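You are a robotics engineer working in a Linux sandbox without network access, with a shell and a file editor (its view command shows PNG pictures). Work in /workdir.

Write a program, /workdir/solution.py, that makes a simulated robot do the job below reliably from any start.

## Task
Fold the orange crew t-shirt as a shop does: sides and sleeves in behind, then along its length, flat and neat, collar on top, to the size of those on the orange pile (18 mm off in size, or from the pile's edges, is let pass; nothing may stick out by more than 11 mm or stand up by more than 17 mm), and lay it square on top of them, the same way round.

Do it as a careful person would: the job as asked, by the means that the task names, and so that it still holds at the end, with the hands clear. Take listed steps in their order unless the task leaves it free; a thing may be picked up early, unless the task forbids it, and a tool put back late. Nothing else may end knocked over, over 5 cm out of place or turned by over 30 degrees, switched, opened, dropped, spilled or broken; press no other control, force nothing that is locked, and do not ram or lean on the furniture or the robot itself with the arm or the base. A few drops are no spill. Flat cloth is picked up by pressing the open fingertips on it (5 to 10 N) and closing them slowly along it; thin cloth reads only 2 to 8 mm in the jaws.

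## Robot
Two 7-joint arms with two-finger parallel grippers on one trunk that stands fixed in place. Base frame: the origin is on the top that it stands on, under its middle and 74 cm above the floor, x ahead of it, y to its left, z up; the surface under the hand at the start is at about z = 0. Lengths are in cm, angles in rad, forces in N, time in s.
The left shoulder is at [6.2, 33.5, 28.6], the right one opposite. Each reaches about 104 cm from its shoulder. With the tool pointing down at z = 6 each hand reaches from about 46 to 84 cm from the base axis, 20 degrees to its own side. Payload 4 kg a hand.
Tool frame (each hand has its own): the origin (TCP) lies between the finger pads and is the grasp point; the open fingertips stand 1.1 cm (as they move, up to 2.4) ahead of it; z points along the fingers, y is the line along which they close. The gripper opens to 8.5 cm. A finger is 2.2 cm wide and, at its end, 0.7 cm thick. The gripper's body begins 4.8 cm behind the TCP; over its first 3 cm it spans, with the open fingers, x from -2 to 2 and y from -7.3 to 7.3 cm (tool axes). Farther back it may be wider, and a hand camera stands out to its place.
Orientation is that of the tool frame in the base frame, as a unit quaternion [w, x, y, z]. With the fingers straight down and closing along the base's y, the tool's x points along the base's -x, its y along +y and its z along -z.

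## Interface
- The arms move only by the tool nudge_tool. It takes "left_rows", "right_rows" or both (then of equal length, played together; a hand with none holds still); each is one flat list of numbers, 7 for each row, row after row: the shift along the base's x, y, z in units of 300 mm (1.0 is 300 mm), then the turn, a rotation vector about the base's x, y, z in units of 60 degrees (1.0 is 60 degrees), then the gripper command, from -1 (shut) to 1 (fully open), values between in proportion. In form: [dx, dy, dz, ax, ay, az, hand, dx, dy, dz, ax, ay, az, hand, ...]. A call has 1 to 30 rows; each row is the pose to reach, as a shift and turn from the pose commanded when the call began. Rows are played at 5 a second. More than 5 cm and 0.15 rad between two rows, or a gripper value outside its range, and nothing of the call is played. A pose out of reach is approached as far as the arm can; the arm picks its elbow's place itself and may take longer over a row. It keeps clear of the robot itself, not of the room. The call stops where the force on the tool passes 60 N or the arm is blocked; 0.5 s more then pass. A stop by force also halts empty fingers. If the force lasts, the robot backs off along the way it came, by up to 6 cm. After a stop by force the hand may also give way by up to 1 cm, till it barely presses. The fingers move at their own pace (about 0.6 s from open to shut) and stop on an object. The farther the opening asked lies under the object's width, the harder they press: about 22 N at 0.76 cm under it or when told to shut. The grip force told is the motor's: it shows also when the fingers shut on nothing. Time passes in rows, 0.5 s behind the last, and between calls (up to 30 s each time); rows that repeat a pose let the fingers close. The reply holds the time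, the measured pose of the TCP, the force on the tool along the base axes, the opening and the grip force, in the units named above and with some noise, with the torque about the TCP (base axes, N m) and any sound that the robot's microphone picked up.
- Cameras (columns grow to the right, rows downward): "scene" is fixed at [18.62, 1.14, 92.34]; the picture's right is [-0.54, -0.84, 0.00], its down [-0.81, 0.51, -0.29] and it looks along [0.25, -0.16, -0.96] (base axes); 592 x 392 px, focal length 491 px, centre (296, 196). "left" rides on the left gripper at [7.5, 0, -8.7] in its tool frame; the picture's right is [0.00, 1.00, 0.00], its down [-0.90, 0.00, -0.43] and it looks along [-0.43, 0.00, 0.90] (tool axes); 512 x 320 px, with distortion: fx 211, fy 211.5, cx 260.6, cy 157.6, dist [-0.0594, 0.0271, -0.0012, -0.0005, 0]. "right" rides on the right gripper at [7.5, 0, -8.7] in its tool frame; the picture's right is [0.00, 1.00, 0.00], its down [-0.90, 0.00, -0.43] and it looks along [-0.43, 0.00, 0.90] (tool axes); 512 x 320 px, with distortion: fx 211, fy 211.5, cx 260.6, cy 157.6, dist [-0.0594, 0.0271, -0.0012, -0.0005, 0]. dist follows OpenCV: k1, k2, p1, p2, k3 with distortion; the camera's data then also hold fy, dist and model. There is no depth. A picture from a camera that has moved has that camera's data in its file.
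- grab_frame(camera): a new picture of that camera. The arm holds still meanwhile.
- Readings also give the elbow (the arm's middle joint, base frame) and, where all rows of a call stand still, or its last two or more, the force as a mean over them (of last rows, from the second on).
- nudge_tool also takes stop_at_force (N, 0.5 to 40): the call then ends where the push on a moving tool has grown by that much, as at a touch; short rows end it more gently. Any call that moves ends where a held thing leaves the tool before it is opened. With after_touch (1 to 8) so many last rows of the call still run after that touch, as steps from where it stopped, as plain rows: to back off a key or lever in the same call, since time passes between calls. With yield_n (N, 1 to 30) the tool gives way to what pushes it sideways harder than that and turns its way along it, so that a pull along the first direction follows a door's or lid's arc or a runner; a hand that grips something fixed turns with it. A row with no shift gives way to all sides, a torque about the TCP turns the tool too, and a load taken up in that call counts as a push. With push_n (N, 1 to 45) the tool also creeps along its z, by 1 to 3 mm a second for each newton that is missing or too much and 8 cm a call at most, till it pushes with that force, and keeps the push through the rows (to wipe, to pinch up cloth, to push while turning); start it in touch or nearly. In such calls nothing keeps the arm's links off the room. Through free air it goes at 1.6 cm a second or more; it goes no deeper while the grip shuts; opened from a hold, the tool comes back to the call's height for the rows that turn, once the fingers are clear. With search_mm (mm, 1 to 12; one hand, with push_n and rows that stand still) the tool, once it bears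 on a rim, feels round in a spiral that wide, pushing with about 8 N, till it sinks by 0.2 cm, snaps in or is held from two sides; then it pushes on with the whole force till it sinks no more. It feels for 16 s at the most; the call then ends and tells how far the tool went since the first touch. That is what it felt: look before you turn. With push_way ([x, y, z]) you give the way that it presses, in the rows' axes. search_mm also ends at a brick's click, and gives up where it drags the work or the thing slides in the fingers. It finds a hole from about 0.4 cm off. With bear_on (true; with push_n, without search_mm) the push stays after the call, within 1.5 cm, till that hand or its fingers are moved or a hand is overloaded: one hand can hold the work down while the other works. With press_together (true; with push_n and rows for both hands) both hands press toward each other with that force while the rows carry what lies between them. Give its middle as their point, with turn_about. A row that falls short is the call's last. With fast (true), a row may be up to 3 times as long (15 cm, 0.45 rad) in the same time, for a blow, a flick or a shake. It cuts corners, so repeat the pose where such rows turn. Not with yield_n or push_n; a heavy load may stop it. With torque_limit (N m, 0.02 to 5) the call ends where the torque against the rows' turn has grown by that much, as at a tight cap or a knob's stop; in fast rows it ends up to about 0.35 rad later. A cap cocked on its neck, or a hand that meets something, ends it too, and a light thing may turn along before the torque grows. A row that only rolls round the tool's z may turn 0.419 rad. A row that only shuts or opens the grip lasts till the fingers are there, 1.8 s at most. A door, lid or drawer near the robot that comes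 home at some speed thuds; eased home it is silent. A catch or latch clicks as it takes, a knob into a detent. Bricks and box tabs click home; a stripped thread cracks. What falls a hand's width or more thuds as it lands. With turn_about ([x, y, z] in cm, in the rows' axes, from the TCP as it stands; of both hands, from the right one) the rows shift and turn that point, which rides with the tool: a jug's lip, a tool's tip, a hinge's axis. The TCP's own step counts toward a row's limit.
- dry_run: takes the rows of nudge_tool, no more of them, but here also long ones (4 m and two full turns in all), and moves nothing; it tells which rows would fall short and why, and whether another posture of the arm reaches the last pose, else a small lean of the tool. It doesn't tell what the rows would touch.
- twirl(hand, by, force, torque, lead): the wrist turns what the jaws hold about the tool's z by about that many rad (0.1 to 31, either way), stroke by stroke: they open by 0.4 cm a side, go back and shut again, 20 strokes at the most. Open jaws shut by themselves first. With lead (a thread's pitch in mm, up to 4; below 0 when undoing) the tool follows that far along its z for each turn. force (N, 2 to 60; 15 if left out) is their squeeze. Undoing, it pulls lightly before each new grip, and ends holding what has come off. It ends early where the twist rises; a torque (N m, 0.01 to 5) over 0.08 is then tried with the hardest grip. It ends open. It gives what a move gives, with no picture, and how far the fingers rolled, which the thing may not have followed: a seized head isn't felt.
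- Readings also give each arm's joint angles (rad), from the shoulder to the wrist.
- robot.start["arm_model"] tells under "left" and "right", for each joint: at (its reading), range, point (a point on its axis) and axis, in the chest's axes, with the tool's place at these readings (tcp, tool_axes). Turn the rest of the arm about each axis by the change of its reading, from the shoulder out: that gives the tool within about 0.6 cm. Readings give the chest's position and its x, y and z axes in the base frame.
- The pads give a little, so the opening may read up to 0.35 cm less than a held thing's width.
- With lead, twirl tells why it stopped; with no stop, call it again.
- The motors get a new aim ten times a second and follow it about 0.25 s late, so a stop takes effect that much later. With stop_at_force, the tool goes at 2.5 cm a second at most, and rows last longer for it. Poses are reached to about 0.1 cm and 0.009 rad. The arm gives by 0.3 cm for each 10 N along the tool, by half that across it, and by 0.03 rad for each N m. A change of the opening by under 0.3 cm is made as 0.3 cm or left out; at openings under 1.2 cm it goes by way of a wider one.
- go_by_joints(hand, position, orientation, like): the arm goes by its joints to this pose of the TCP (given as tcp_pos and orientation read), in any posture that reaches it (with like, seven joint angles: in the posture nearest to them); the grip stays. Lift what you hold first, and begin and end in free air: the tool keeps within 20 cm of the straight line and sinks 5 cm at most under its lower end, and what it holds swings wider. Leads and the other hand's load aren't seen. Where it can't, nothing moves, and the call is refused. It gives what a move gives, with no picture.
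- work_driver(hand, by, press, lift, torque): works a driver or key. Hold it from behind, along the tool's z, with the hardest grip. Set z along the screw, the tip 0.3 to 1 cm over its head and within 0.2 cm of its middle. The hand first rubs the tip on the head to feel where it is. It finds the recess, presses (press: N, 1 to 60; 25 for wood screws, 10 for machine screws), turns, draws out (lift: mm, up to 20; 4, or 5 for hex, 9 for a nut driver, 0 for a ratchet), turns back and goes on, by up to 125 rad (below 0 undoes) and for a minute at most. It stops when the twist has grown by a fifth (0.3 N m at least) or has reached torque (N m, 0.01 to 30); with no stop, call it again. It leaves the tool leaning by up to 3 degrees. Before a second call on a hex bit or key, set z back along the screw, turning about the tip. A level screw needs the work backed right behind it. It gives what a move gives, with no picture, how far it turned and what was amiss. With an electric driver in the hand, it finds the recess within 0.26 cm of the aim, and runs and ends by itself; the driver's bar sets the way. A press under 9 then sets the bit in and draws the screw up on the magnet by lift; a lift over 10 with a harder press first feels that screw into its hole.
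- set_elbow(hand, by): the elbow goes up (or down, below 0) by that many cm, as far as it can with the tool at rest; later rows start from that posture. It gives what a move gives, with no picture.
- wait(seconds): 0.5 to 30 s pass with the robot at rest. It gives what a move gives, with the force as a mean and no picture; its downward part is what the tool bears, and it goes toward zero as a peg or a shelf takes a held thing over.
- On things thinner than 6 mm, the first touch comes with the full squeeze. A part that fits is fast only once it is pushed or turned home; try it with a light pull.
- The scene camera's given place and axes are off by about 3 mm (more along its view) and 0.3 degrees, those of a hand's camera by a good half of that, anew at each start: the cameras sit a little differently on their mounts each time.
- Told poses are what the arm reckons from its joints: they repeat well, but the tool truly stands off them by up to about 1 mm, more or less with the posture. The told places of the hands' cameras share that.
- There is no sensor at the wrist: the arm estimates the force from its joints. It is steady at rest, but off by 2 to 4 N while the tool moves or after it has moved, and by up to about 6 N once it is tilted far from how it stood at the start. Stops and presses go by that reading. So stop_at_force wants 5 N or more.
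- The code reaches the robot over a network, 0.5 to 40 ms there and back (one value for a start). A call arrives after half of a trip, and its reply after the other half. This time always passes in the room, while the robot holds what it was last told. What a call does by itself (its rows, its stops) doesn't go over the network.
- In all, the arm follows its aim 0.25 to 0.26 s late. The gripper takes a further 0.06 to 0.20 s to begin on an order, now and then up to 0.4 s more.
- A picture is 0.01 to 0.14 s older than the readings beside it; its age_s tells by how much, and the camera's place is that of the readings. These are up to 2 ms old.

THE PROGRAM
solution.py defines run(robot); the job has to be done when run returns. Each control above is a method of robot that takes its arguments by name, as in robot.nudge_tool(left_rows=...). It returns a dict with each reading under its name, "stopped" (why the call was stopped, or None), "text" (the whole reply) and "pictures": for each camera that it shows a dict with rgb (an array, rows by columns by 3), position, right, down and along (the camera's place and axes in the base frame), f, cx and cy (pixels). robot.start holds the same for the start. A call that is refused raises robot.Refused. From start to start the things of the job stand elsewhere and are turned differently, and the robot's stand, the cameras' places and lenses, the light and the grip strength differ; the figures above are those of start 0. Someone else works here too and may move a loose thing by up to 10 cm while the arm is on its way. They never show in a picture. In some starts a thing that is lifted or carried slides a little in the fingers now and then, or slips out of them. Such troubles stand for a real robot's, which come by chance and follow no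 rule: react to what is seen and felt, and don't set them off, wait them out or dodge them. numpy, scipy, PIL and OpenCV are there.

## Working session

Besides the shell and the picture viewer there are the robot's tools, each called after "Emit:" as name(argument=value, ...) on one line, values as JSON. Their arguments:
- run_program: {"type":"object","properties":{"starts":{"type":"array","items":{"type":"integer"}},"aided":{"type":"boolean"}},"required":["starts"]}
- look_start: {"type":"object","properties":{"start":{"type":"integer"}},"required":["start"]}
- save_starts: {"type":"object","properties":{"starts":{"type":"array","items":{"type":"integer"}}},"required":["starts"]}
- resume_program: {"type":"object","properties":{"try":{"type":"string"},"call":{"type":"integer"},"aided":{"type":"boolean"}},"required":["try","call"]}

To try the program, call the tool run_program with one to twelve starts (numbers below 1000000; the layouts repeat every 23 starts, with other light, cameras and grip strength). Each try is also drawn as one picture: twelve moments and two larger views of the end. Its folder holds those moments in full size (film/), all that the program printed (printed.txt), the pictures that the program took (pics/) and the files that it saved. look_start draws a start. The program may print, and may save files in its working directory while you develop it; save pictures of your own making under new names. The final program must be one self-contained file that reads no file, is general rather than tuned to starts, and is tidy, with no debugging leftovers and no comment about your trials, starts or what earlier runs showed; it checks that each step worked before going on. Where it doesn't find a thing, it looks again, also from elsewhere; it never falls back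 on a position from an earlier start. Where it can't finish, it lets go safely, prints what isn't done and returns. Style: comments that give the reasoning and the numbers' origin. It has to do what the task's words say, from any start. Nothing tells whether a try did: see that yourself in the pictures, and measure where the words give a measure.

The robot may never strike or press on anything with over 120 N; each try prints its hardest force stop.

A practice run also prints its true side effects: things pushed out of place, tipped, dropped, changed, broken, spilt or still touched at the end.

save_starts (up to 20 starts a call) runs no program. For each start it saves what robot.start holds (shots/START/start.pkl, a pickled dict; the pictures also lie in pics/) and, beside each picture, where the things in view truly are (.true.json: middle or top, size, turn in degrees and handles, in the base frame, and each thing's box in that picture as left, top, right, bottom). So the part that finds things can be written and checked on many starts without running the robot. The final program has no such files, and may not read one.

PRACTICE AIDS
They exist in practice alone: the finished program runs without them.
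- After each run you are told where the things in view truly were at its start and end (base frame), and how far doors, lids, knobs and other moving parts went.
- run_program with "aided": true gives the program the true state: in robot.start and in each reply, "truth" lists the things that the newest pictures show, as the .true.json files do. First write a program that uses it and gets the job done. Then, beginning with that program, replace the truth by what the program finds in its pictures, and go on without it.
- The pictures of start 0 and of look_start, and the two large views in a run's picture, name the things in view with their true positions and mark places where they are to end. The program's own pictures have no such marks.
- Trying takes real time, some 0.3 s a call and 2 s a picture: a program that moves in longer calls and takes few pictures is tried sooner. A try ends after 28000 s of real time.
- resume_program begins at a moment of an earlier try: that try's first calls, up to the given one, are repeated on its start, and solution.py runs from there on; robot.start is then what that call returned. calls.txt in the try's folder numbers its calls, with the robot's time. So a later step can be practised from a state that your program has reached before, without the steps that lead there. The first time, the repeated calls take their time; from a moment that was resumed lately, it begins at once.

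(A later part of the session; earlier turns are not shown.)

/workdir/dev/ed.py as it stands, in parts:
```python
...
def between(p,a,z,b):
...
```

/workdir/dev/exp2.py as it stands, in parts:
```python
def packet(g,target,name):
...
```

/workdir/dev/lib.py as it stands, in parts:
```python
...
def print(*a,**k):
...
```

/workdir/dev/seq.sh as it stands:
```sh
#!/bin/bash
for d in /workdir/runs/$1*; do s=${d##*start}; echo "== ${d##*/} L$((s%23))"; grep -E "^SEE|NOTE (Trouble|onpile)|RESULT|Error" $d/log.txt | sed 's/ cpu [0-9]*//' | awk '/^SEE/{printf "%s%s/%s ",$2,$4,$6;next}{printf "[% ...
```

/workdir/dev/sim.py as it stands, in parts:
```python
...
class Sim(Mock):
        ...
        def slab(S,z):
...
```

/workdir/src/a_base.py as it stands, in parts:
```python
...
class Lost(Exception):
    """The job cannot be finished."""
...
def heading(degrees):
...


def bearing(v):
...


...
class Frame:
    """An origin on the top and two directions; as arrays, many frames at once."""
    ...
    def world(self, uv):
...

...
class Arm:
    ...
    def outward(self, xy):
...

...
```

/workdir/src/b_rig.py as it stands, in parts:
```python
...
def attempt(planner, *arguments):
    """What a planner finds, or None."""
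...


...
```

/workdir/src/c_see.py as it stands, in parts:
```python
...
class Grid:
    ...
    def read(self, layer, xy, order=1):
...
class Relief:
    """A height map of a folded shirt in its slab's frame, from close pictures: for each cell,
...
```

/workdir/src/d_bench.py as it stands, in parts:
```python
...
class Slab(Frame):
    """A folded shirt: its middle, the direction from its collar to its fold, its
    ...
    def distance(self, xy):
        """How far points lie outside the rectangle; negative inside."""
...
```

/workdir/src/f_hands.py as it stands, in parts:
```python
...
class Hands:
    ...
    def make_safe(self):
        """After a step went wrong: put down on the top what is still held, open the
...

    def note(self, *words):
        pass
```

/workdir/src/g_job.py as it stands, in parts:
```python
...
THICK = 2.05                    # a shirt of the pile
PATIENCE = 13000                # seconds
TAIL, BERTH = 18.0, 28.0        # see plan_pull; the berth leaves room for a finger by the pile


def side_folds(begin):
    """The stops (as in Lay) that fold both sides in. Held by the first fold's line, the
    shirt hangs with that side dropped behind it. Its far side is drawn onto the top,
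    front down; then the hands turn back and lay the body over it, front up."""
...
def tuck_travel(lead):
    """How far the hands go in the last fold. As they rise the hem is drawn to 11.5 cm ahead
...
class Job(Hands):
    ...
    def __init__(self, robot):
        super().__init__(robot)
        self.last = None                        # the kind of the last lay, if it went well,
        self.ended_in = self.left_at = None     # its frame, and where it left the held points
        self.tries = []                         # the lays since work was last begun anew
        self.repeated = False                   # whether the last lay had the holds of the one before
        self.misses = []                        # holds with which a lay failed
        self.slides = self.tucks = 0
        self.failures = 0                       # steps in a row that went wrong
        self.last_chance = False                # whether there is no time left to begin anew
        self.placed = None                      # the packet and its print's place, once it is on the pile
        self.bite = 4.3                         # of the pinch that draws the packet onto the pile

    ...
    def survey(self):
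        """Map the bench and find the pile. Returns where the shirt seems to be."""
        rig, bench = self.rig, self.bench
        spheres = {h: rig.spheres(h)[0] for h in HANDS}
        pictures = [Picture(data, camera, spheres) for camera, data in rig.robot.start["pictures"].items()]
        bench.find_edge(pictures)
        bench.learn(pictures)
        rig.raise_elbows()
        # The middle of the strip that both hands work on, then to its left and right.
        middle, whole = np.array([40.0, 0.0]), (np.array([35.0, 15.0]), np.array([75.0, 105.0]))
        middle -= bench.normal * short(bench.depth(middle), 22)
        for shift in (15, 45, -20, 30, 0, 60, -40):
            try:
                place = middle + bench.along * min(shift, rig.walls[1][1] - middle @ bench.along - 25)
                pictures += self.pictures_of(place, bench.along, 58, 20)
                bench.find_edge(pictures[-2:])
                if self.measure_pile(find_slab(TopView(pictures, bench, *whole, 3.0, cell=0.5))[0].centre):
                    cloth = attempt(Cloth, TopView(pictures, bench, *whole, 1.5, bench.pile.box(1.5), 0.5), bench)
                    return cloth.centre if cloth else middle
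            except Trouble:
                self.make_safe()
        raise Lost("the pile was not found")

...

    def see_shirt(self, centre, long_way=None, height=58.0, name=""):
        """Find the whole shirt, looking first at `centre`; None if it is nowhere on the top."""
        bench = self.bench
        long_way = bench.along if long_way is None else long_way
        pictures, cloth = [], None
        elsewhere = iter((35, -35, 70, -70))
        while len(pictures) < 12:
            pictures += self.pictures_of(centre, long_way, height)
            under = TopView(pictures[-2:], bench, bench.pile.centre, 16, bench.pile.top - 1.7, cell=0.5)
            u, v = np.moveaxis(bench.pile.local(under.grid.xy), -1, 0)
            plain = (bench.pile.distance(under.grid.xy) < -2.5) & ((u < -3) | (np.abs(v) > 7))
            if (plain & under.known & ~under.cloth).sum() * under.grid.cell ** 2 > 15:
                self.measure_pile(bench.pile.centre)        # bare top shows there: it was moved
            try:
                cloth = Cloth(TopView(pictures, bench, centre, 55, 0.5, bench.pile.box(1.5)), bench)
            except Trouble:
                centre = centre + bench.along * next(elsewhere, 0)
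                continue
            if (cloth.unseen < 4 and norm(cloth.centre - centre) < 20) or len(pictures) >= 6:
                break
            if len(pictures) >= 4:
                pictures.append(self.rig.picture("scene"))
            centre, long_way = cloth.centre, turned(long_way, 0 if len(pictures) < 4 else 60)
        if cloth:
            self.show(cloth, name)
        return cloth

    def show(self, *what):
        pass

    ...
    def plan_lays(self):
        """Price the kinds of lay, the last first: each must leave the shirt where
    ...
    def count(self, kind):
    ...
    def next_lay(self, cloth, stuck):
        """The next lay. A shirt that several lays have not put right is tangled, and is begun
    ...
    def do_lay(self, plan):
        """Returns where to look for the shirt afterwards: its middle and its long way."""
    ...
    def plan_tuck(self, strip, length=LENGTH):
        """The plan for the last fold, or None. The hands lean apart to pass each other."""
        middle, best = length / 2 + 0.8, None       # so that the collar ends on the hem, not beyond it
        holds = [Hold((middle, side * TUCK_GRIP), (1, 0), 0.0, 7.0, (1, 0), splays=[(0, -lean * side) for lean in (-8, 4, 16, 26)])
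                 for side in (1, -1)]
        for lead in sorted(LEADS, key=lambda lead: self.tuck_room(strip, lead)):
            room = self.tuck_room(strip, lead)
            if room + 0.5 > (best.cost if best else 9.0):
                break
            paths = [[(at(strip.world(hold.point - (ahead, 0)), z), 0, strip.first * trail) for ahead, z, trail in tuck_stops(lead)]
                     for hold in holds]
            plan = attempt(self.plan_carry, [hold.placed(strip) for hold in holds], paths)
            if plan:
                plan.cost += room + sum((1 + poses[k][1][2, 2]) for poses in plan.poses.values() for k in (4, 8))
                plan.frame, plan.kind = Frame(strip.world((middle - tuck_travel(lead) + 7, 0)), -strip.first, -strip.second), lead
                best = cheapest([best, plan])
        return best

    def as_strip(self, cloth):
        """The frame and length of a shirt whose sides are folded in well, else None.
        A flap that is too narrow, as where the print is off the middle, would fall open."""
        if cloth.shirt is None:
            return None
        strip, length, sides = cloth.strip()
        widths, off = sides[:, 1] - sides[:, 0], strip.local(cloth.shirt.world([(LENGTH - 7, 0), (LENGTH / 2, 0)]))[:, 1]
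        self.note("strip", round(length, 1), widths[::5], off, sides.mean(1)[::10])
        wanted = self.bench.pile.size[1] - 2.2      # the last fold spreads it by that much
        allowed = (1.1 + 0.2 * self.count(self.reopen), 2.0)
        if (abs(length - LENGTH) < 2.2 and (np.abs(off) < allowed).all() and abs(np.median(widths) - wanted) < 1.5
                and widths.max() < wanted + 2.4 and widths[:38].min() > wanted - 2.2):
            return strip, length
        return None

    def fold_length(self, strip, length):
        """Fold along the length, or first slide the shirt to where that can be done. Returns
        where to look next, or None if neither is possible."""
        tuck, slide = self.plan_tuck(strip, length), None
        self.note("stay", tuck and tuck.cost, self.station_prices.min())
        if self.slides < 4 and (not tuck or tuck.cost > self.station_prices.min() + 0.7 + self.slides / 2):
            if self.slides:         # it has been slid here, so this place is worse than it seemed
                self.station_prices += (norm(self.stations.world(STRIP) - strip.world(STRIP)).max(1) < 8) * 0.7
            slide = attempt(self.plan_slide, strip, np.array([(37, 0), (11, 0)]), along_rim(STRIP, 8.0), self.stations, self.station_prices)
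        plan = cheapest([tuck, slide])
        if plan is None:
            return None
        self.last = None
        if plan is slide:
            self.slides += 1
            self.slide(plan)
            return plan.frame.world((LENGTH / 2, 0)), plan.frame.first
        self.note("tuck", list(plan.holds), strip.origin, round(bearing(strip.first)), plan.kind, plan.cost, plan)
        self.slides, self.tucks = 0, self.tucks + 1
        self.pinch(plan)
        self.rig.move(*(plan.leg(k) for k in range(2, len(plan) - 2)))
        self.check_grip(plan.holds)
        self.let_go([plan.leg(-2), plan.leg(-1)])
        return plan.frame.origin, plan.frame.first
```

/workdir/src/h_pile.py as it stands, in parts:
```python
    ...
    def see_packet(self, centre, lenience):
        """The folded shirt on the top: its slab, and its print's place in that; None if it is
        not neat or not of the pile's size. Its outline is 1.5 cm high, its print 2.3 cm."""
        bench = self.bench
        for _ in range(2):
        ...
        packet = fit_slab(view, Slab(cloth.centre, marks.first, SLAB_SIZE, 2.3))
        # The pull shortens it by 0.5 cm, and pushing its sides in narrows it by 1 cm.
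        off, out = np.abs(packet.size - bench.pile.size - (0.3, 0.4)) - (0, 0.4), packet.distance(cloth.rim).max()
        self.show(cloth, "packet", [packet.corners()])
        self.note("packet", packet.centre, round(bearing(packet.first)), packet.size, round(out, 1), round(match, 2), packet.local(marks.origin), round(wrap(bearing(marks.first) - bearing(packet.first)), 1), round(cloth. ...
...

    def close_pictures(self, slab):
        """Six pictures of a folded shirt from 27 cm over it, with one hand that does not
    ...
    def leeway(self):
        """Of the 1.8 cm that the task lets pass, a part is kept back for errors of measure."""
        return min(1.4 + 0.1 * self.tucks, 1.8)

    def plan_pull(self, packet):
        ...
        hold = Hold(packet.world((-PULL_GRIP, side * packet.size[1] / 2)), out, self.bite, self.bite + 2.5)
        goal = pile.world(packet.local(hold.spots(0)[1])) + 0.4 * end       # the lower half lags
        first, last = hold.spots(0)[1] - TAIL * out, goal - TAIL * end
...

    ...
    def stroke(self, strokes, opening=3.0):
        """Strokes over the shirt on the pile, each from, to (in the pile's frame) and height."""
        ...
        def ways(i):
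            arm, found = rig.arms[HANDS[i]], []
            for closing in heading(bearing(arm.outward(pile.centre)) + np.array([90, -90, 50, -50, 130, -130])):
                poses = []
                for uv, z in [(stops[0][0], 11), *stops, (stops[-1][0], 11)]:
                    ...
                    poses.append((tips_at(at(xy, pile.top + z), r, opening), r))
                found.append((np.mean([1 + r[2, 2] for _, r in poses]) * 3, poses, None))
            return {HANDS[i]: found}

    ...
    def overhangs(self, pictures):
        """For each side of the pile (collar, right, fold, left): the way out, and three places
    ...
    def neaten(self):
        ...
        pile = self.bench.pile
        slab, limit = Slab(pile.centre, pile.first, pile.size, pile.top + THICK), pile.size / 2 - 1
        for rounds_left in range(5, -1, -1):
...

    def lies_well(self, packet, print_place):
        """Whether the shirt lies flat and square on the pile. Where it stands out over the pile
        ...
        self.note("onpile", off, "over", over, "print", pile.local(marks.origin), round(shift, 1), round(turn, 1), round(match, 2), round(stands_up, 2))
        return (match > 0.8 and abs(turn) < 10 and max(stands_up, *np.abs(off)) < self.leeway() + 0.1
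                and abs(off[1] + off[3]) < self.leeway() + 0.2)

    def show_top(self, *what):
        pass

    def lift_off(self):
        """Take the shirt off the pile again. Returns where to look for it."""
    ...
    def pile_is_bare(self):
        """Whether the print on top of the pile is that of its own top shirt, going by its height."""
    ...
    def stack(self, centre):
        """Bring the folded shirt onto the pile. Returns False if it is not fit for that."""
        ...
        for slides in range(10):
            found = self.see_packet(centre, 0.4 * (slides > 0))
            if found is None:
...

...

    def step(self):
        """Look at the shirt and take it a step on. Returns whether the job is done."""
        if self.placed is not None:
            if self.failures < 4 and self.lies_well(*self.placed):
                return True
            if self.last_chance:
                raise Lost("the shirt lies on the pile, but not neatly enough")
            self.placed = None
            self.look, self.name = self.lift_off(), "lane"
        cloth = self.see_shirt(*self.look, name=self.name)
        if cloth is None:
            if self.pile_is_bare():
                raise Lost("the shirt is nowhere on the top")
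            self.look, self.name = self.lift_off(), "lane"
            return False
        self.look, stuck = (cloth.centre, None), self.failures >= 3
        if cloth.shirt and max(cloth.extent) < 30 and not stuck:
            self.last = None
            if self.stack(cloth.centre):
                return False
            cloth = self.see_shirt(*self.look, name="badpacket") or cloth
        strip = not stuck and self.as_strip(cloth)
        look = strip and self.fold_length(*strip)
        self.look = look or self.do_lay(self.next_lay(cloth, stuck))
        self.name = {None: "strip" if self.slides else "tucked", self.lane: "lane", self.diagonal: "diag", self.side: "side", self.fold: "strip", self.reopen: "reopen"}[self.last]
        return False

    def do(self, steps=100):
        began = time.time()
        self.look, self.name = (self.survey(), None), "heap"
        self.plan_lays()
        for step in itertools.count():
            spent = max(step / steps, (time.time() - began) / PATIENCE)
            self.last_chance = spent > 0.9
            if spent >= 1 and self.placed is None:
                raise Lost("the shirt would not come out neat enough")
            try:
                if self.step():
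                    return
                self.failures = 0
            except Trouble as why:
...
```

```bash
cd /workdir; for s in 598 603 605 608 614 617 610; do d=runs/098_start$s; echo "== $d"; grep -E "NOTE (humps|onpile)|TRUTH" $d/log.txt | sed 's/ cpu [0-9]*//; s/ own .*//; s/\[(.*)\] / /' | cut -c1-200 ; done; ls runs/098_start598 | head -50; cat runs/098_start598/printed.txt | head
```

```text
== runs/098_start598
TRUTH c [0.3 0.3] top 8.3 corners [[10.1, -9.4], [11.0, 9.6], [-8.8, 10.9], [-11.0, -11.0]]
NOTE humps 2.25  8.3 over [[-0.0, -0.0, 0.1], [0.9, 0.3, -0.0], [-0.0, -0.0, -0.0], [0.8, 1.3, 1.1]]
TRUTH c [0.5 0.3] top 7.7 corners [[10.6, -9.7], [11.2, 9.5], [-9.0, 10.8], [-11.5, -9.8]]
NOTE humps 1.55  7.7 over [[0.0, -0.0, -0.0], [0.5, 0.0, -0.0], [-0.0, -0.0, -0.0], [-0.0, 1.4, 1.5]]
TRUTH c [ 0.5 -0.1] top 7.7 corners [[10.7, -10.0], [11.3, 9.2], [-9.1, 10.1], [-11.8, -10.5]]
NOTE humps 1.85  7.7 over [[-0.0, -0.0, -0.0], [0.8, 0.6, -0.0], [-0.0, -0.0, -0.0], [-0.0, 0.6, 0.3]]
TRUTH c [0.5 0.3] top 7.0 corners [[10.7, -9.5], [11.4, 9.6], [-9.3, 10.7], [-11.9, -10.2]]
NOTE humps 1.25  7.0 over [[-0.0, -0.0, -0.0], [0.4, 0.2, -0.0], [-0.0, -0.0, -0.0], [0.6, 1.5, 1.0]]
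NOTE onpile [-0.7, -0.0, -0.8, 1.5] over [-0.0, 0.4, -0.0, 1.5] print [-0.2, -0.2] 0.3 0.6 0.93 1.25
== runs/098_start603
TRUTH c [0.8 1. ] top 8.5 corners [[11.7, -7.9], [9.7, 11.0], [-9.0, 11.7], [-11.0, -9.0]]
NOTE humps 2.65  8.5 over [[-0.0, -0.0, -0.0], [-0.0, -0.0, -0.0], [-0.0, -0.0, -0.0], [1.1, 0.7, 0.8]]
TRUTH c [0.9 0.8] top 8.0 corners [[11.9, -8.3], [9.3, 11.3], [-9.6, 10.7], [-10.9, -9.0]]
NOTE humps 2.15  8.0 over [[-0.0, -0.0, -0.0], [-0.0, -0.0, -0.0], [0.0, 0.1, -0.0], [0.7, 0.6, 0.5]]
TRUTH c [0.9 1.1] top 7.1 corners [[11.9, -8.1], [9.6, 11.5], [-9.7, 11.0], [-11.6, -8.2]]
NOTE humps 0.0 [] 7.1 over [[-0.0, -0.0, -0.0], [-0.0, -0.0, -0.0], [0.1, 0.1, -0.0], [0.9, 1.2, 1.2]]
TRUTH c [0.8 1. ] top 8.0 corners [[11.7, -8.3], [9.4, 11.4], [-9.6, 11.1], [-11.9, -8.0]]
NOTE humps 2.15  8.0 over [[-0.0, -0.0, -0.0], [-0.0, -0.0, -0.0], [0.1, 0.1, -0.0], [0.7, 0.4, 0.4]]
TRUTH c [0.9 1.3] top 7.1 corners [[11.7, -8.1], [10.0, 11.6], [-9.5, 11.5], [-11.8, -7.7]]
NOTE humps 1.25  7.1 over [[-0.0, -0.0, -0.0], [-0.0, -0.0, -0.0], [0.3, 0.3, -0.0], [1.1, 1.3, 1.4]]
NOTE onpile [-1.6, -0.9, -0.0, 1.4] over [-0.0, -0.0, 0.3, 1.4] print [0.2, 2.0] 1.1 6.7 0.93 1.25
TRUTH c [0.  0.5] top 7.7 corners [[10.0, -9.9], [9.7, 9.4], [-8.8, 12.6], [-12.7, -9.1]]
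NOTE humps 1.65  7.7 over [[0.0, 0.2, 0.7], [0.1, 0.1, -0.0], [-0.0, -0.0, -0.0], [-0.0, 0.4, 1.6]]
TRUTH c [0.2 0.6] top 7.3 corners [[10.3, -9.9], [10.1, 9.8], [-8.8, 12.6], [-12.4, -9.7]]
NOTE humps 1.85  7.3 over [[0.0, 0.0, 0.7], [-0.0, -0.0, -0.0], [-0.0, -0.0, -0.0], [-0.0, 0.6, 1.3]]
TRUTH c [0.1 0.7] top 7.2 corners [[10.2, -9.7], [10.0, 9.9], [-8.7, 12.5], [-12.5, -9.6]]
NOTE humps 1.25  7.2 over [[0.0, 0.1, 0.7], [-0.0, -0.0, -0.0], [-0.0, -0.0, -0.0], [0.1, 0.7, 1.2]]
TRUTH c [0.1 0.8] top 7.2 corners [[10.2, -9.7], [10.1, 10.0], [-8.9, 12.6], [-12.5, -9.6]]
NOTE humps 0.0 [] 7.2 over [[0.0, 0.1, 0.7], [-0.0, -0.0, -0.0], [-0.0, -0.0, -0.0], [0.2, 0.7, 1.3]]
NOTE onpile [0.7, -0.0, -0.9, 1.3] over [0.7, -0.0, -0.0, 1.3] print [-0.6, 1.8] 0.1 -4.6 0.93 0.0
== runs/098_start605
TRUTH c [0.9 1.3] top 8.4 corners [[11.0, -8.9], [12.2, 10.9], [-9.2, 11.9], [-12.1, -10.4]]
NOTE humps 2.35  8.4 over [[-0.0, -0.0, -0.0], [0.9, 0.4, 0.0], [0.1, 0.3, 0.2], [0.5, 0.7, 1.3]]
TRUTH c [1.  1.1] top 7.9 corners [[11.4, -9.1], [12.2, 10.9], [-8.5, 11.8], [-12.2, -10.0]]
NOTE humps 1.75  7.9 over [[-0.0, -0.0, -0.0], [0.8, 0.4, 0.0], [0.3, 0.4, 0.2], [0.3, 0.1, 1.0]]
TRUTH c [1.  1.5] top 7.5 corners [[11.4, -8.9], [12.2, 11.1], [-9.2, 11.4], [-12.3, -9.8]]
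NOTE humps 1.55  7.5 over [[-0.0, -0.0, -0.0], [0.6, 0.2, -0.0], [0.3, 0.3, 0.1], [0.6, 0.8, 1.0]]
TRUTH c [1.  1.3] top 7.7 corners [[11.4, -8.9], [12.1, 11.1], [-9.1, 11.3], [-12.2, -9.9]]
NOTE humps 1.55  7.7 over [[-0.0, -0.0, -0.0], [1.0, 0.4, 0.1], [0.3, 0.4, 0.1], [0.1, 0.1, 0.7]]
TRUTH c [1.  1.6] top 7.5 corners [[11.4, -8.6], [12.2, 11.3], [-9.2, 11.4], [-12.3, -9.6]]
NOTE humps 1.45  7.5 over [[-0.0, -0.0, -0.0], [0.6, 0.2, -0.0], [0.3, 0.3, 0.1], [0.5, 0.7, 0.9]]
TRUTH c [0.9 1.9] top 8.1 corners [[11.3, -8.4], [12.1, 11.6], [-9.2, 11.5], [-12.3, -9.4]]
NOTE humps 1.95  8.1 over [[-0.0, -0.0, -0.0], [0.4, 0.1, -0.0], [0.3, 0.2, 0.0], [0.6, 0.9, 0.9]]
NOTE onpile [-0.9, 0.4, -0.1, 0.9] over [-0.0, 0.4, 0.3, 0.9] print [-0.3, 2.6] 0.7 3.4 0.93 1.95
TRUTH c [1.2 0.9] top 9.1 corners [[11.6, -8.0], [12.4, 10.6], [-6.0, 12.2], [-10.5, -10.9]]
NOTE humps 3.05  9.1 over [[-0.0, -0.0, -0.0], [0.8, 0.6, -0.0], [-0.0, 0.1, 0.2], [0.7, 1.1, 1.4]]
TRUTH c [1.2 1. ] top 8.4 corners [[11.6, -7.9], [12.3, 10.8], [-6.7, 11.3], [-10.6, -11.0]]
NOTE humps 2.55  8.4 over [[-0.0, -0.0, -0.0], [0.6, 0.4, 0.0], [-0.0, 0.2, 0.2], [0.3, 0.3, 0.3]]
TRUTH c [1.2 1.4] top 7.3 corners [[11.6, -7.6], [12.4, 11.2], [-6.7, 12.4], [-10.6, -10.9]]
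NOTE humps 1.25  7.3 over [[-0.0, -0.0, -0.0], [0.5, 0.0, -0.0], [0.1, 0.2, 0.3], [1.1, 1.4, 1.5]]
TRUTH c [1.3 1.4] top 8.6 corners [[11.6, -7.6], [12.6, 10.8], [-8.5, 10.0], [-10.6, -10.9]]
NOTE humps 2.55  8.6 over [[-0.0, -0.0, -0.0], [0.5, 0.0, 0.0], [-0.0, 0.3, 0.4], [0.1, 0.5, 0.1]]
TRUTH c [1.4 1.7] top 7.5 corners [[11.6, -7.3], [12.7, 11.2], [-8.5, 10.3], [-10.5, -10.6]]
NOTE humps 1.35  7.5 over [[-0.0, -0.0, -0.0], [0.2, -0.0, -0.0], [-0.0, 0.3, 0.4], [1.1, 1.7, 1.6]]
NOTE onpile [-0.9, -0.2, 0.1, 1.7] over [-0.0, 0.2, 0.4, 1.7] print [0.8, 1.5] 0.9 -5.4 0.93 1.35
== runs/098_start608
TRUTH c [ 0.  -0.1] top 7.8 corners [[9.3, -10.5], [9.9, 7.5], [-8.1, 12.1], [-12.0, -10.5]]
NOTE humps 2.05  7.8 over [[0.0, 0.3, 0.4], [1.2, 1.3, 0.5], [-0.0, -0.0, -0.0], [-0.0, 0.1, 0.8]]
TRUTH c [0.1 0.1] top 7.7 corners [[9.8, -10.5], [10.3, 7.4], [-8.3, 12.2], [-11.5, -10.8]]
NOTE humps 1.65  7.7 over [[0.0, 0.5, 0.4], [0.4, -0.0, -0.0], [-0.0, -0.0, -0.0], [-0.0, 0.5, 1.0]]
TRUTH c [ 0.1 -0.7] top 6.9 corners [[9.9, -11.4], [10.4, 6.7], [-8.2, 11.6], [-12.7, -9.9]]
NOTE humps 1.25  6.9 over [[0.0, 0.0, 0.4], [1.2, 1.2, 0.7], [-0.0, -0.0, -0.0], [-0.0, -0.0, 0.4]]
TRUTH c [ 0.1 -0.6] top 7.4 corners [[9.6, -11.1], [10.5, 6.7], [-8.1, 11.7], [-11.6, -10.7]]
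NOTE humps 1.65  7.4 over [[0.0, 0.0, 0.3], [1.1, 0.7, 0.3], [-0.0, -0.0, -0.0], [-0.0, -0.0, 0.4]]
TRUTH c [ 0.2 -1.2] top 7.1 corners [[10.0, -11.7], [10.6, 6.2], [-8.2, 11.1], [-12.1, -10.1]]
NOTE humps 1.25  7.1 over [[0.0, 0.0, 0.4], [1.4, 1.4, 0.9], [-0.0, -0.0, -0.0], [-0.0, -0.0, -0.0]]
NOTE onpile [-0.0, 1.4, -0.8, -0.1] over [0.4, 1.4, -0.0, -0.0] print [-1.0, 0.5] -0.0 -3.2 0.94 1.25
== runs/098_start614
TRUTH c [0.5 0. ] top 8.2 corners [[9.8, -11.0], [10.7, 9.2], [-8.8, 10.2], [-13.3, -8.3]]
NOTE humps 2.15  8.2 over [[0.0, 0.0, 1.1], [0.8, 0.6, 0.4], [-0.0, -0.0, -0.0], [-0.0, -0.0, 0.3]]
TRUTH c [0.5 0.3] top 7.6 corners [[9.9, -10.8], [11.2, 9.3], [-8.9, 10.8], [-12.4, -8.6]]
NOTE humps 1.25  7.6 over [[-0.0, -0.0, 0.9], [0.4, 0.2, 0.1], [-0.0, -0.0, -0.0], [-0.0, 0.6, 0.8]]
NOTE onpile [0.9, 0.4, -1.1, 0.8] over [0.9, 0.4, -0.0, 0.8] print [0.5, -0.6] 0.0 -5.5 0.93 1.25
== runs/098_start617
TRUTH c [1.3 0.1] top 7.8 corners [[10.0, 10.2], [-8.3, 10.3], [-8.9, -12.7], [12.3, -9.1]]
NOTE humps 1.85  7.8 over [[-0.0, -0.0, -0.0], [1.8, 1.0, -0.0], [0.6, 0.1, -0.0], [0.3, 0.8, 0.8]]
TRUTH c [0.9 0.9] top 7.3 corners [[10.0, 10.8], [-8.5, 11.6], [-9.4, -10.9], [12.0, -8.5]]
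NOTE humps 1.25  7.3 over [[-0.0, -0.0, -0.0], [0.5, -0.0, -0.0], [0.3, -0.0, -0.0], [1.3, 1.5, 1.4]]
TRUTH c [1.  0.7] top 8.0 corners [[10.1, 10.6], [-8.9, 10.9], [-8.9, -11.4], [12.1, -8.8]]
NOTE humps 1.95  8.0 over [[-0.0, -0.0, -0.0], [0.7, 0.0, -0.0], [0.4, 0.0, -0.0], [0.7, 1.2, 1.0]]
TRUTH c [0.9 1.7] top 7.6 corners [[10.1, 11.6], [-8.7, 11.3], [-9.1, -10.5], [12.2, -7.7]]
NOTE humps 1.55  7.6 over [[-0.0, -0.0, -0.0], [-0.0, -0.0, -0.0], [0.4, 0.1, -0.0], [1.7, 2.0, 1.4]]
TRUTH c [0.8 3.4] top 7.1 corners [[10.2, 12.8], [-8.8, 13.2], [-9.2, -8.9], [12.1, -5.8]]
NOTE humps 0.0 [] 7.1 over [[-0.0, -0.0, -0.0], [-0.0, -0.0, -0.0], [0.4, 0.4, -0.0], [3.0, 3.3, 2.7]]
NOTE onpile [-0.7, -2.1, 0.4, 3.3] over [-0.0, -0.0, 0.4, 3.3] print [0.1, 4.2] 0.5 2.1 0.94 0.0
== runs/098_start610
TRUTH c [-0.2 -8.4] top 7.8 corners [[3.3, 8.0], [-7.0, 10.6], [-10.4, -21.6], [-0.2, -28.2]]
NOTE humps 1.85  7.8 over [[-0.0, -0.0, -0.0], [11.4, 14.7, 8.5], [-0.0, -0.0, -0.0], [-0.0, 0.3, 0.4]]
NOTE onpile [-0.0, 14.7, -1.6, 0.2] over [-0.0, 14.7, -0.0, 0.4] print [-0.3, -0.9] -0.5 -0.5 0.91 1.85
TRUTH c [0.2 0.7] top 7.9 corners [[11.6, 9.2], [-9.5, 12.4], [-11.7, -9.7], [9.9, -9.5]]
NOTE humps 1.65  7.9 over [[-0.0, 0.5, 0.2], [0.1, -0.0, -0.0], [-0.0, -0.0, -0.0], [0.2, 0.9, 1.8]]
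TRUTH c [0.2 0.8] top 7.5 corners [[11.6, 9.4], [-9.7, 12.2], [-11.7, -9.4], [10.3, -9.5]]
NOTE humps 1.65  7.5 over [[0.2, 0.7, 0.4], [0.0, -0.0, -0.0], [-0.0, -0.0, -0.0], [0.3, 0.4, 1.6]]
TRUTH c [0.1 1.1] top 7.3 corners [[11.6, 9.6], [-9.9, 12.4], [-11.8, -9.3], [10.3, -9.3]]
NOTE humps 1.35  7.3 over [[0.1, 0.5, 0.1], [-0.0, -0.0, -0.0], [-0.0, -0.0, -0.0], [0.7, 1.2, 1.9]]
TRUTH c [0.2 1.2] top 7.3 corners [[11.6, 9.8], [-10.0, 12.5], [-11.6, -9.3], [10.3, -9.2]]
NOTE humps 2.05  7.3 over [[0.2, 0.6, 0.2], [-0.0, -0.0, -0.0], [-0.0, -0.0, -0.0], [0.7, 0.7, 1.6]]
TRUTH c [0.2 1.2] top 7.0 corners [[11.6, 9.8], [-10.3, 12.6], [-11.7, -9.1], [10.4, -9.1]]
NOTE humps 0.0 [] 7.0 over [[0.2, 0.6, 0.2], [-0.0, -0.0, -0.0], [-0.0, -0.0, -0.0], [0.7, 1.1, 1.8]]
NOTE onpile [0.6, -1.1, -0.9, 1.8] over [0.6, -0.0, -0.0, 1.8] print [-1.9, 2.0] 0.0 -3.2 0.94 0.0
calls.txt
film
film.png
log.txt
pics
pics.pkl
plan_02_lay.png
plan_04_lay.png
plan_06_lay.png
plan_08_lay.png
plan_10_lay.png
plan_12_tuck.png
plan_15_slide.png
plan_17_slide.png
plan_19_pull.png
printed.txt
reliefs.pkl
solution.py
states.pkl
top_01_heap.png
top_03_lane.png
top_05_lane.png
top_07_diag.png
top_09_side.png
top_11_strip.png
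top_13_tucked.png
top_14_packet.png
top_16_packet.png
top_18_packet.png
top_20_onpile.png
top_21_onpile.png
top_22_onpile.png
top_23_onpile.png
```

```bash
cd /workdir; cp -r src old/src_098b; cat > /tmp/e1.py <<'X'
import sys,re; sys.path.insert(0,'dev'); from ed import *
H='src/h_pile.py'
# --- hooks out
for p in (F,G,H):
    s=open(p).read()
    s=re.sub(r'\n *self\.(note|show|show_top)\(.*','',s)
    open(p,'w').write(s)
sub(F,'''
    def note(self, *words):
        pass
''','')
sub(G,'''        if cloth:
        return cloth

    def show(self, *what):
        pass
''','''        return cloth
''')
sub(G,'height=58.0, name=""):','height=58.0):')
sub(H,'''    def show_top(self, *what):
        pass

''','')
sub(G,'''                plan.frame, plan.kind = Frame(strip.world((middle - tuck_travel(lead) + 7, 0)), -strip.first, -strip.second), lead
''','''                plan.frame = Frame(strip.world((middle - tuck_travel(lead) + 7, 0)), -strip.first, -strip.second)
''')
sub(G,'''        self.slides, self.tucks = 0, self.tucks + 1
''','''        self.slides = 0
''')
sub(G,'''        self.slides = self.tucks = 0
        self.failures = 0                       # steps in a row that went wrong
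''','''        self.slides = 0                         # since the last lay
        self.look = None                        # where to look for the shirt next: its middle and long way
        self.steps = 0                          # steps taken so far
        self.failures = 0                       # steps in a row that went wrong
''')
sub(G,'self.count(self.reopen), 2.0)','self.count(self.reopen), 2.6)')
sub(G,'''PATIENCE = 13000                # seconds
TAIL, BERTH = 18.0, 28.0        # see plan_pull; the berth leaves room for a finger by the pile
''','''TAIL, BERTH = 18.0, 28.0        # see plan_pull; the berth leaves room for a finger by the pile

# From the heap to the pile it is some ten steps. The work is given up after this many, or
# after this many seconds, whichever comes first.
MOST_STEPS, PATIENCE = 100, 8000
''')
# --- packet
sub(H,'''        # The pull shortens it by 0.5 cm, and pushing its sides in narrows it by 1 cm.
        off, out = np.abs(packet.size - bench.pile.size - (0.3, 0.4)) - (0, 0.4), packet.distance(cloth.rim).max()
''','''        # The pull shortens it a little; patted flat, it grows a little wider.
        off, out = np.abs(packet.size - bench.pile.size - (0.3, -0.1)), packet.distance(cloth.rim).max()
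''')
sub(H,'''        """Of the 1.8 cm that the task lets pass, a part is kept back for errors of measure."""
        return min(1.4 + 0.1 * self.tucks, 1.8)
''','''        """Of the 1.8 cm that the task lets pass, 0.2 cm are kept back for errors of measure,
        unless the shirt has had to be folded anew several times."""
        return np.interp(self.steps, (35, 60), (1.6, 1.8))
''')
sub(H,'+ 0.4 * end       # the lower half lags','+ 0.25 * end      # the lower half lags')
sub(H,'''            for closing in heading(bearing(arm.outward(pile.centre)) + np.array([90, -90, 50, -50, 130, -130])):
''','''            aslant = heading(bearing(arm.outward(pile.centre)) + np.array([90, -90, 50, -50, 130, -130]))
            for closing in (pile.first, -pile.first, *aslant):
''')
sub(H,'''                found.append((np.mean([1 + r[2, 2] for _, r in poses]) * 3, poses, None))
''','''                # Humps run along the sides, and so should the line between the fingertips.
                found.append((np.mean([1 + r[2, 2] for _, r in poses]) * 3 + 0.3 * abs(closing @ pile.second), poses, None))
''')
between(H,'''        slab, limit = Slab(pile.centre, pile.first, pile.size, pile.top + THICK), pile.size / 2 - 1''','''    def lies_well''','''        slab = Slab(pile.centre, pile.first, pile.size, pile.top + THICK)
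        limit = pile.size / 2 - 2.1     # a fingertip on the pile's rounded edge would drag the shirt off
        for rounds_left in range(5, -1, -1):
            relief = Relief(self.close_pictures(slab), self.bench, slab)
            humps, sides = relief.humps(slab.top + 1.0), self.overhangs(relief.pictures)
            over = np.array([max(far for _, far in places) for _, places in sides])
            stands_up = humps[0][1] + 0.3 - slab.top if humps else 0.0      # the map rounds off a peak
            # A push raises a ridge and a pat spreads the cloth again, so neither is done without
            # need, and the last two rounds are kept for patting.
            push = (over.max() > 1.5 or over[1] + over[3] > 1.8) and rounds_left > 2
            pat = stands_up > (1.5 if over.max() < 1.2 and rounds_left > 2 else 1.6)
            print(f"On the pile: it stands up by {stands_up:.1f} cm and over the edges by {over.round(1)} cm.")
            if not rounds_left or over.max() > 4 or not (pat or push):
                return relief, over, stands_up
            if pat:
                self.stroke([(np.clip(uv, -limit, limit),) * 2 + (0.2,) for uv, _ in humps[:6]])
            for out, places in sides if push else ():
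                if pushes := [(place, far) for place, far in places if far > 0.9]:
                    attempt(self.push_in, out, pushes)

''')
sub(H,'''        return (match > 0.8 and abs(turn) < 10 and max(stands_up, *np.abs(off)) < self.leeway() + 0.1
                and abs(off[1] + off[3]) < self.leeway() + 0.2)
''','''        print(f"Its edges are {off.round(1)} cm off the pile's (collar, right, fold, left), its print {turn:.0f} degrees.")
        # Each side is measured where it reaches farthest, which overstates the width by 0.4 cm.
        return (match > 0.8 and abs(turn) < 10 and stands_up < min(self.leeway(), 1.7)
                and max(*np.abs(off), abs(off[1] + off[3] - 0.4)) < self.leeway())
''')
sub(H,'self.see_packet(centre, 0.4 * (slides > 0))','self.see_packet(centre, 0.4 * (slides > 0 or self.last_chance))')
between(H,'    def step(self):','','''    def step(self):
        """Look at the shirt and take it a step on. Returns whether the job is done."""
        if self.placed is not None:
            if self.failures < 4 and self.lies_well(*self.placed):
                return True
            if self.last_chance:
                raise Lost("the shirt lies on the pile, but not neatly enough")
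            print("That is not good enough: the shirt is taken off again.")
            self.placed = None
            self.look = self.lift_off()
        cloth = self.see_shirt(*self.look)
        if cloth is None:
            if self.pile_is_bare():
                raise Lost("the shirt is nowhere on the top")
            self.look = self.lift_off()
            return False
        self.look, stuck = (cloth.centre, None), self.failures >= 3
        if cloth.shirt and max(cloth.extent) < 30 and not stuck:
            self.last = None
            if self.stack(cloth.centre):
                return False
            print("The folded shirt is not neat or not of the pile's size: it is folded anew.")
            cloth = self.see_shirt(*self.look) or cloth
        strip = not stuck and self.as_strip(cloth)
        look = strip and self.fold_length(*strip)
        self.look = look or self.do_lay(self.next_lay(cloth, stuck))
        return False

    def do(self):
        """The whole job; raises Lost if it cannot be finished."""
        began = time.time()
        self.look = self.survey(), None
        self.plan_lays()
        for self.steps in itertools.count():
            spent = max(self.steps / MOST_STEPS, (time.time() - began) / PATIENCE)
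            self.last_chance = spent > 0.92
            if spent >= 1 and self.placed is None:
                raise Lost("the shirt would not come out neat enough, and is not on the pile")
            try:
                if self.step():
                    return
                self.failures = 0
            except (Trouble, self.rig.robot.Refused) as why:
                print(f"That did not work: {why}.")
                self.failures += 1
                self.make_safe()
                if self.failures > 1:       # it may be the way to the viewpoints that fails
                    self.look = self.look[0] + 4 * heading(137 * self.failures), heading(50 * self.failures)
''')
X
python3 /tmp/e1.py; grep -n "note\b\|\.show\|self\.name\|tucks" src/*.py; python3 - <<'X'
import glob,ast
s=''.join(open(f).read() for f in sorted(glob.glob('/workdir/src/*.py'))); ast.parse(s)
X
diff <(cat old/src_098b/g_job.py) src/g_job.py | head -120; cat dev/sim.py | head -120
```

```text
src/b_rig.py:10:    """For each hand that takes part: its poses, the posture to begin in, and a note
src/b_rig.py:115:        """Play one hand's ways, each (price, poses, note), on the model, from every
34d33
< PATIENCE = 13000                # seconds
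36a36,39
> # From the heap to the pile it is some ten steps. The work is given up after this many, or
> # after this many seconds, whichever comes first.
> MOST_STEPS, PATIENCE = 100, 8000
> 
87c90,92
<         self.slides = self.tucks = 0
---
>         self.slides = 0                         # since the last lay
>         self.look = None                        # where to look for the shirt next: its middle and long way
>         self.steps = 0                          # steps taken so far
142d146
<         self.note("pile", slab.centre, bearing(slab.along), slab.size, top, likeness)
145c149
<     def see_shirt(self, centre, long_way=None, height=58.0, name=""):
---
>     def see_shirt(self, centre, long_way=None, height=58.0):
168,169d171
<         if cloth:
<             self.show(cloth, name)
172,174d173
<     def show(self, *what):
<         pass
< 
213d211
<         self.note("stations", len(found), np.sort(self.station_prices)[::8])
297d294
<             self.note("ready", round(fits[0][1], 2), round(fits[1][1], 2), round(span, 1), shirt.local(fits[1][0].world(HEM)))
344d340
<             self.note("choice", round(unlike, 1), cloth.rim[list(ends)])
372d367
<         self.note("length", norm(cloth.rim[far] - cloth.rim[near]))
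428c423
<                 plan.frame, plan.kind = Frame(strip.world((middle - tuck_travel(lead) + 7, 0)), -strip.first, -strip.second), lead
---
>                 plan.frame = Frame(strip.world((middle - tuck_travel(lead) + 7, 0)), -strip.first, -strip.second)
439d433
<         self.note("strip", round(length, 1), widths[::5], off, sides.mean(1)[::10])
441c435
<         allowed = (1.1 + 0.2 * self.count(self.reopen), 2.0)
---
>         allowed = (1.1 + 0.2 * self.count(self.reopen), 2.6)
451d444
<         self.note("stay", tuck and tuck.cost, self.station_prices.min())
464,465c457
<         self.note("tuck", list(plan.holds), strip.origin, round(bearing(strip.first)), plan.kind, plan.cost, plan)
<         self.slides, self.tucks = 0, self.tucks + 1
---
>         self.slides = 0
# sim.py layouts : run solution.py on the kinematic mock with drawn pictures
import sys,os,time; sys.path.insert(0,'/workdir/dev')
from mock import Mock
import numpy as np,cv2,json
from scipy.spatial.transform import Rotation
LAY={0:(0,59,63,31.6,28.5,23,42,-2),1:(0,53.5,58,32,29,-30,33,-17),2:(-45,38.4,119,68.1,52.4,-54,52,32),3:(0,48.6,63,31.2,30,5,27,-8),4:(-45,38.4,82,46.7,35,-27,20,-4),5:(-45,38.4,119,75,51,-36,55,28),6:(0,48.6,48,29,21,6,27,-27),7:(-45,38.4,107,70.7,48.5,-40,42,21),8:(0,38.6,123,15,86,6,17,58),9:(-45,33.4,98,51.9,40.8,-71,36,14),10:(-45,43.5,108,69.5,47.1,-12,38,12),11:(-45,33.4,106,53,46,-28,41,15),12:(-45,43.5,113,72,53,-50,48,19),13:(-45,33.4,115,60,53.3,-52,52,23),14:(0,58.6,104,35.8,67.7,17,40,40),15:(-45,38.4,102,54.4,37.1,-66,37,11),16:(-45,33.4,117,67.7,53.9,-37,47,30),17:(-45,33.4,117,72,58,-36,56,38),18:(0,53.6,48,24.3,13.8,1,31,-23),19:(0,53.6,68,34.4,38.7,-23,32,3),20:(-45,38.4,112,66.6,41.2,-19,47,24),21:(-45,38.4,83,43.6,28.3,-71,27,0),22:(-45,38.4,112,67.5,50.9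,-30,46,12)}
class Sim(Mock):
    def __init__(s,ns,L):
        super().__init__(ns,L,Sim.draw); a,s.d,s.end,px,py,pa,hx,hy=LAY[L]; H=ns['heading']; s.n=H(a); s.pile=ns['Slab']((px,py),H(pa),(23.7,21.5),4.1)
        s.poly=np.array([hx,hy])+H(np.arange(0,360,40))*np.array([13,9,10,9,11,9,10,8,9])[:,None]; s.slab=None; s.z=0; s.rays={}
    def set_elbow(s,hand,by):
        p,R=s.A[hand].forward(s.q[hand])[:2]; s.q[hand]=s.A[hand].postures(p,R,np.array([.2])); return s.reply()
    def reply(s):
        r=super().reply()
        for h in s.A: r[h+'_elbow']=s.A[h].forward(s.q[h])[2][0,3].tolist()
        return r
    def draw(s,cam):
        d=dict(s.start['pictures'][cam]); ns=s.ns
        if cam!='scene':
            p,R=(v[0] for v in s.A[cam].forward(s.q[cam])[:2])
            d.update(position=p+R@[7.5,0,-8.7],right=R@[0,1,0],down=R@[-.902,0,-.432],along=R@[-.432,0,.902],dist=[0]*5)
        h,w=d['rgb'].shape[:2]; v,u=np.mgrid[:h,:w]
        ray=((u-d['cx'])/d['f'])[...,None]*d['right']+((v-d['cy'])/d.get('fy',d['f']))[...,None]*d['down']+d['along']; e=np.array(d['position'])
        hit=lambda z:e[:2]+ray[...,:2]*((z-e[2])/np.minimum(ray[...,2],-1e-2))[...,None]
        xy=hit(0); im=np.zeros((h,w,3),'f4'); im[:]=(190,152,108); dep=s.d-xy@s.n
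        im[dep<0]=(185,136,93); im[(dep>82)|(xy@ns['left_of'](s.n)>s.end)]=(150,135,125)
        def slab(S,z):
            im[S.distance(hit(z-1.7 if z>3 else .5))<0]=(205,105,58); k=ns['print_pattern'](S.local(hit(z-.6)))[...,None]; im[:]=im*(1-k)+k*np.array([235,215,200])
        slab(s.pile,4.1)
        if s.poly is not None:
            m=np.zeros((1000,1000),'u1'); cv2.fillPoly(m,[np.round((s.poly[:,::-1]+100)*4).astype('i4')],1); i=np.clip(np.round((hit(.5)+100)*4),0,999).astype(int)
            im[m[i[...,0],i[...,1]]>0]=(205,105,58)
        if s.slab is not None: slab(s.slab,s.slab.top)
        if getattr(s,'marks',None) is not None: k=ns['print_pattern'](s.marks.local(hit(.5)))[...,None]; im[:]=im*(1-k)+k*np.array([235,215,200])
        d['rgb']=im.astype('u1'); return d
def go(L):
    os.makedirs(f'/tmp/mock_start{L}',exist_ok=True); os.chdir(f'/tmp/mock_start{L}'); os.system('rm -f *')
    ns={}; exec(compile(open('/workdir/solution.py').read(),'solution.py','exec'),ns); m=Sim(ns,L); J=ns['Job']
    def hook(name,f):
        if not hasattr(J,name): return
        old=getattr(J,name)
        def new(self,*a,**k):
            r=old(self,*a,**k); f(r,self,*a); return r
        setattr(J,name,new)
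    exec(open('/workdir/dev/hooks.py').read(),{**ns,'hook':hook,'m':m})
    t=time.time(); ns['run'](m)
    L_=open('log.txt').readlines(); pat=sys.argv[2].split(',') if len(sys.argv)>2 else ['NOTE lay']
    return f'== {L} {time.time()-t:.0f}s\n'+''.join(l[:220].rstrip()+'\n' for l in L_ if any(p in l for p in pat))+(''.join(L_[-3:-2]) if any('Traceback' in l for l in L_) else '')
if __name__=='__main__':
    from multiprocessing import Pool
    Ls=range(23) if sys.argv[1]=='all' else [int(x) for x in sys.argv[1].split(',')]
    with Pool(2) as p:
        for r in p.imap(go,Ls): print(r,end='',flush=True)
```

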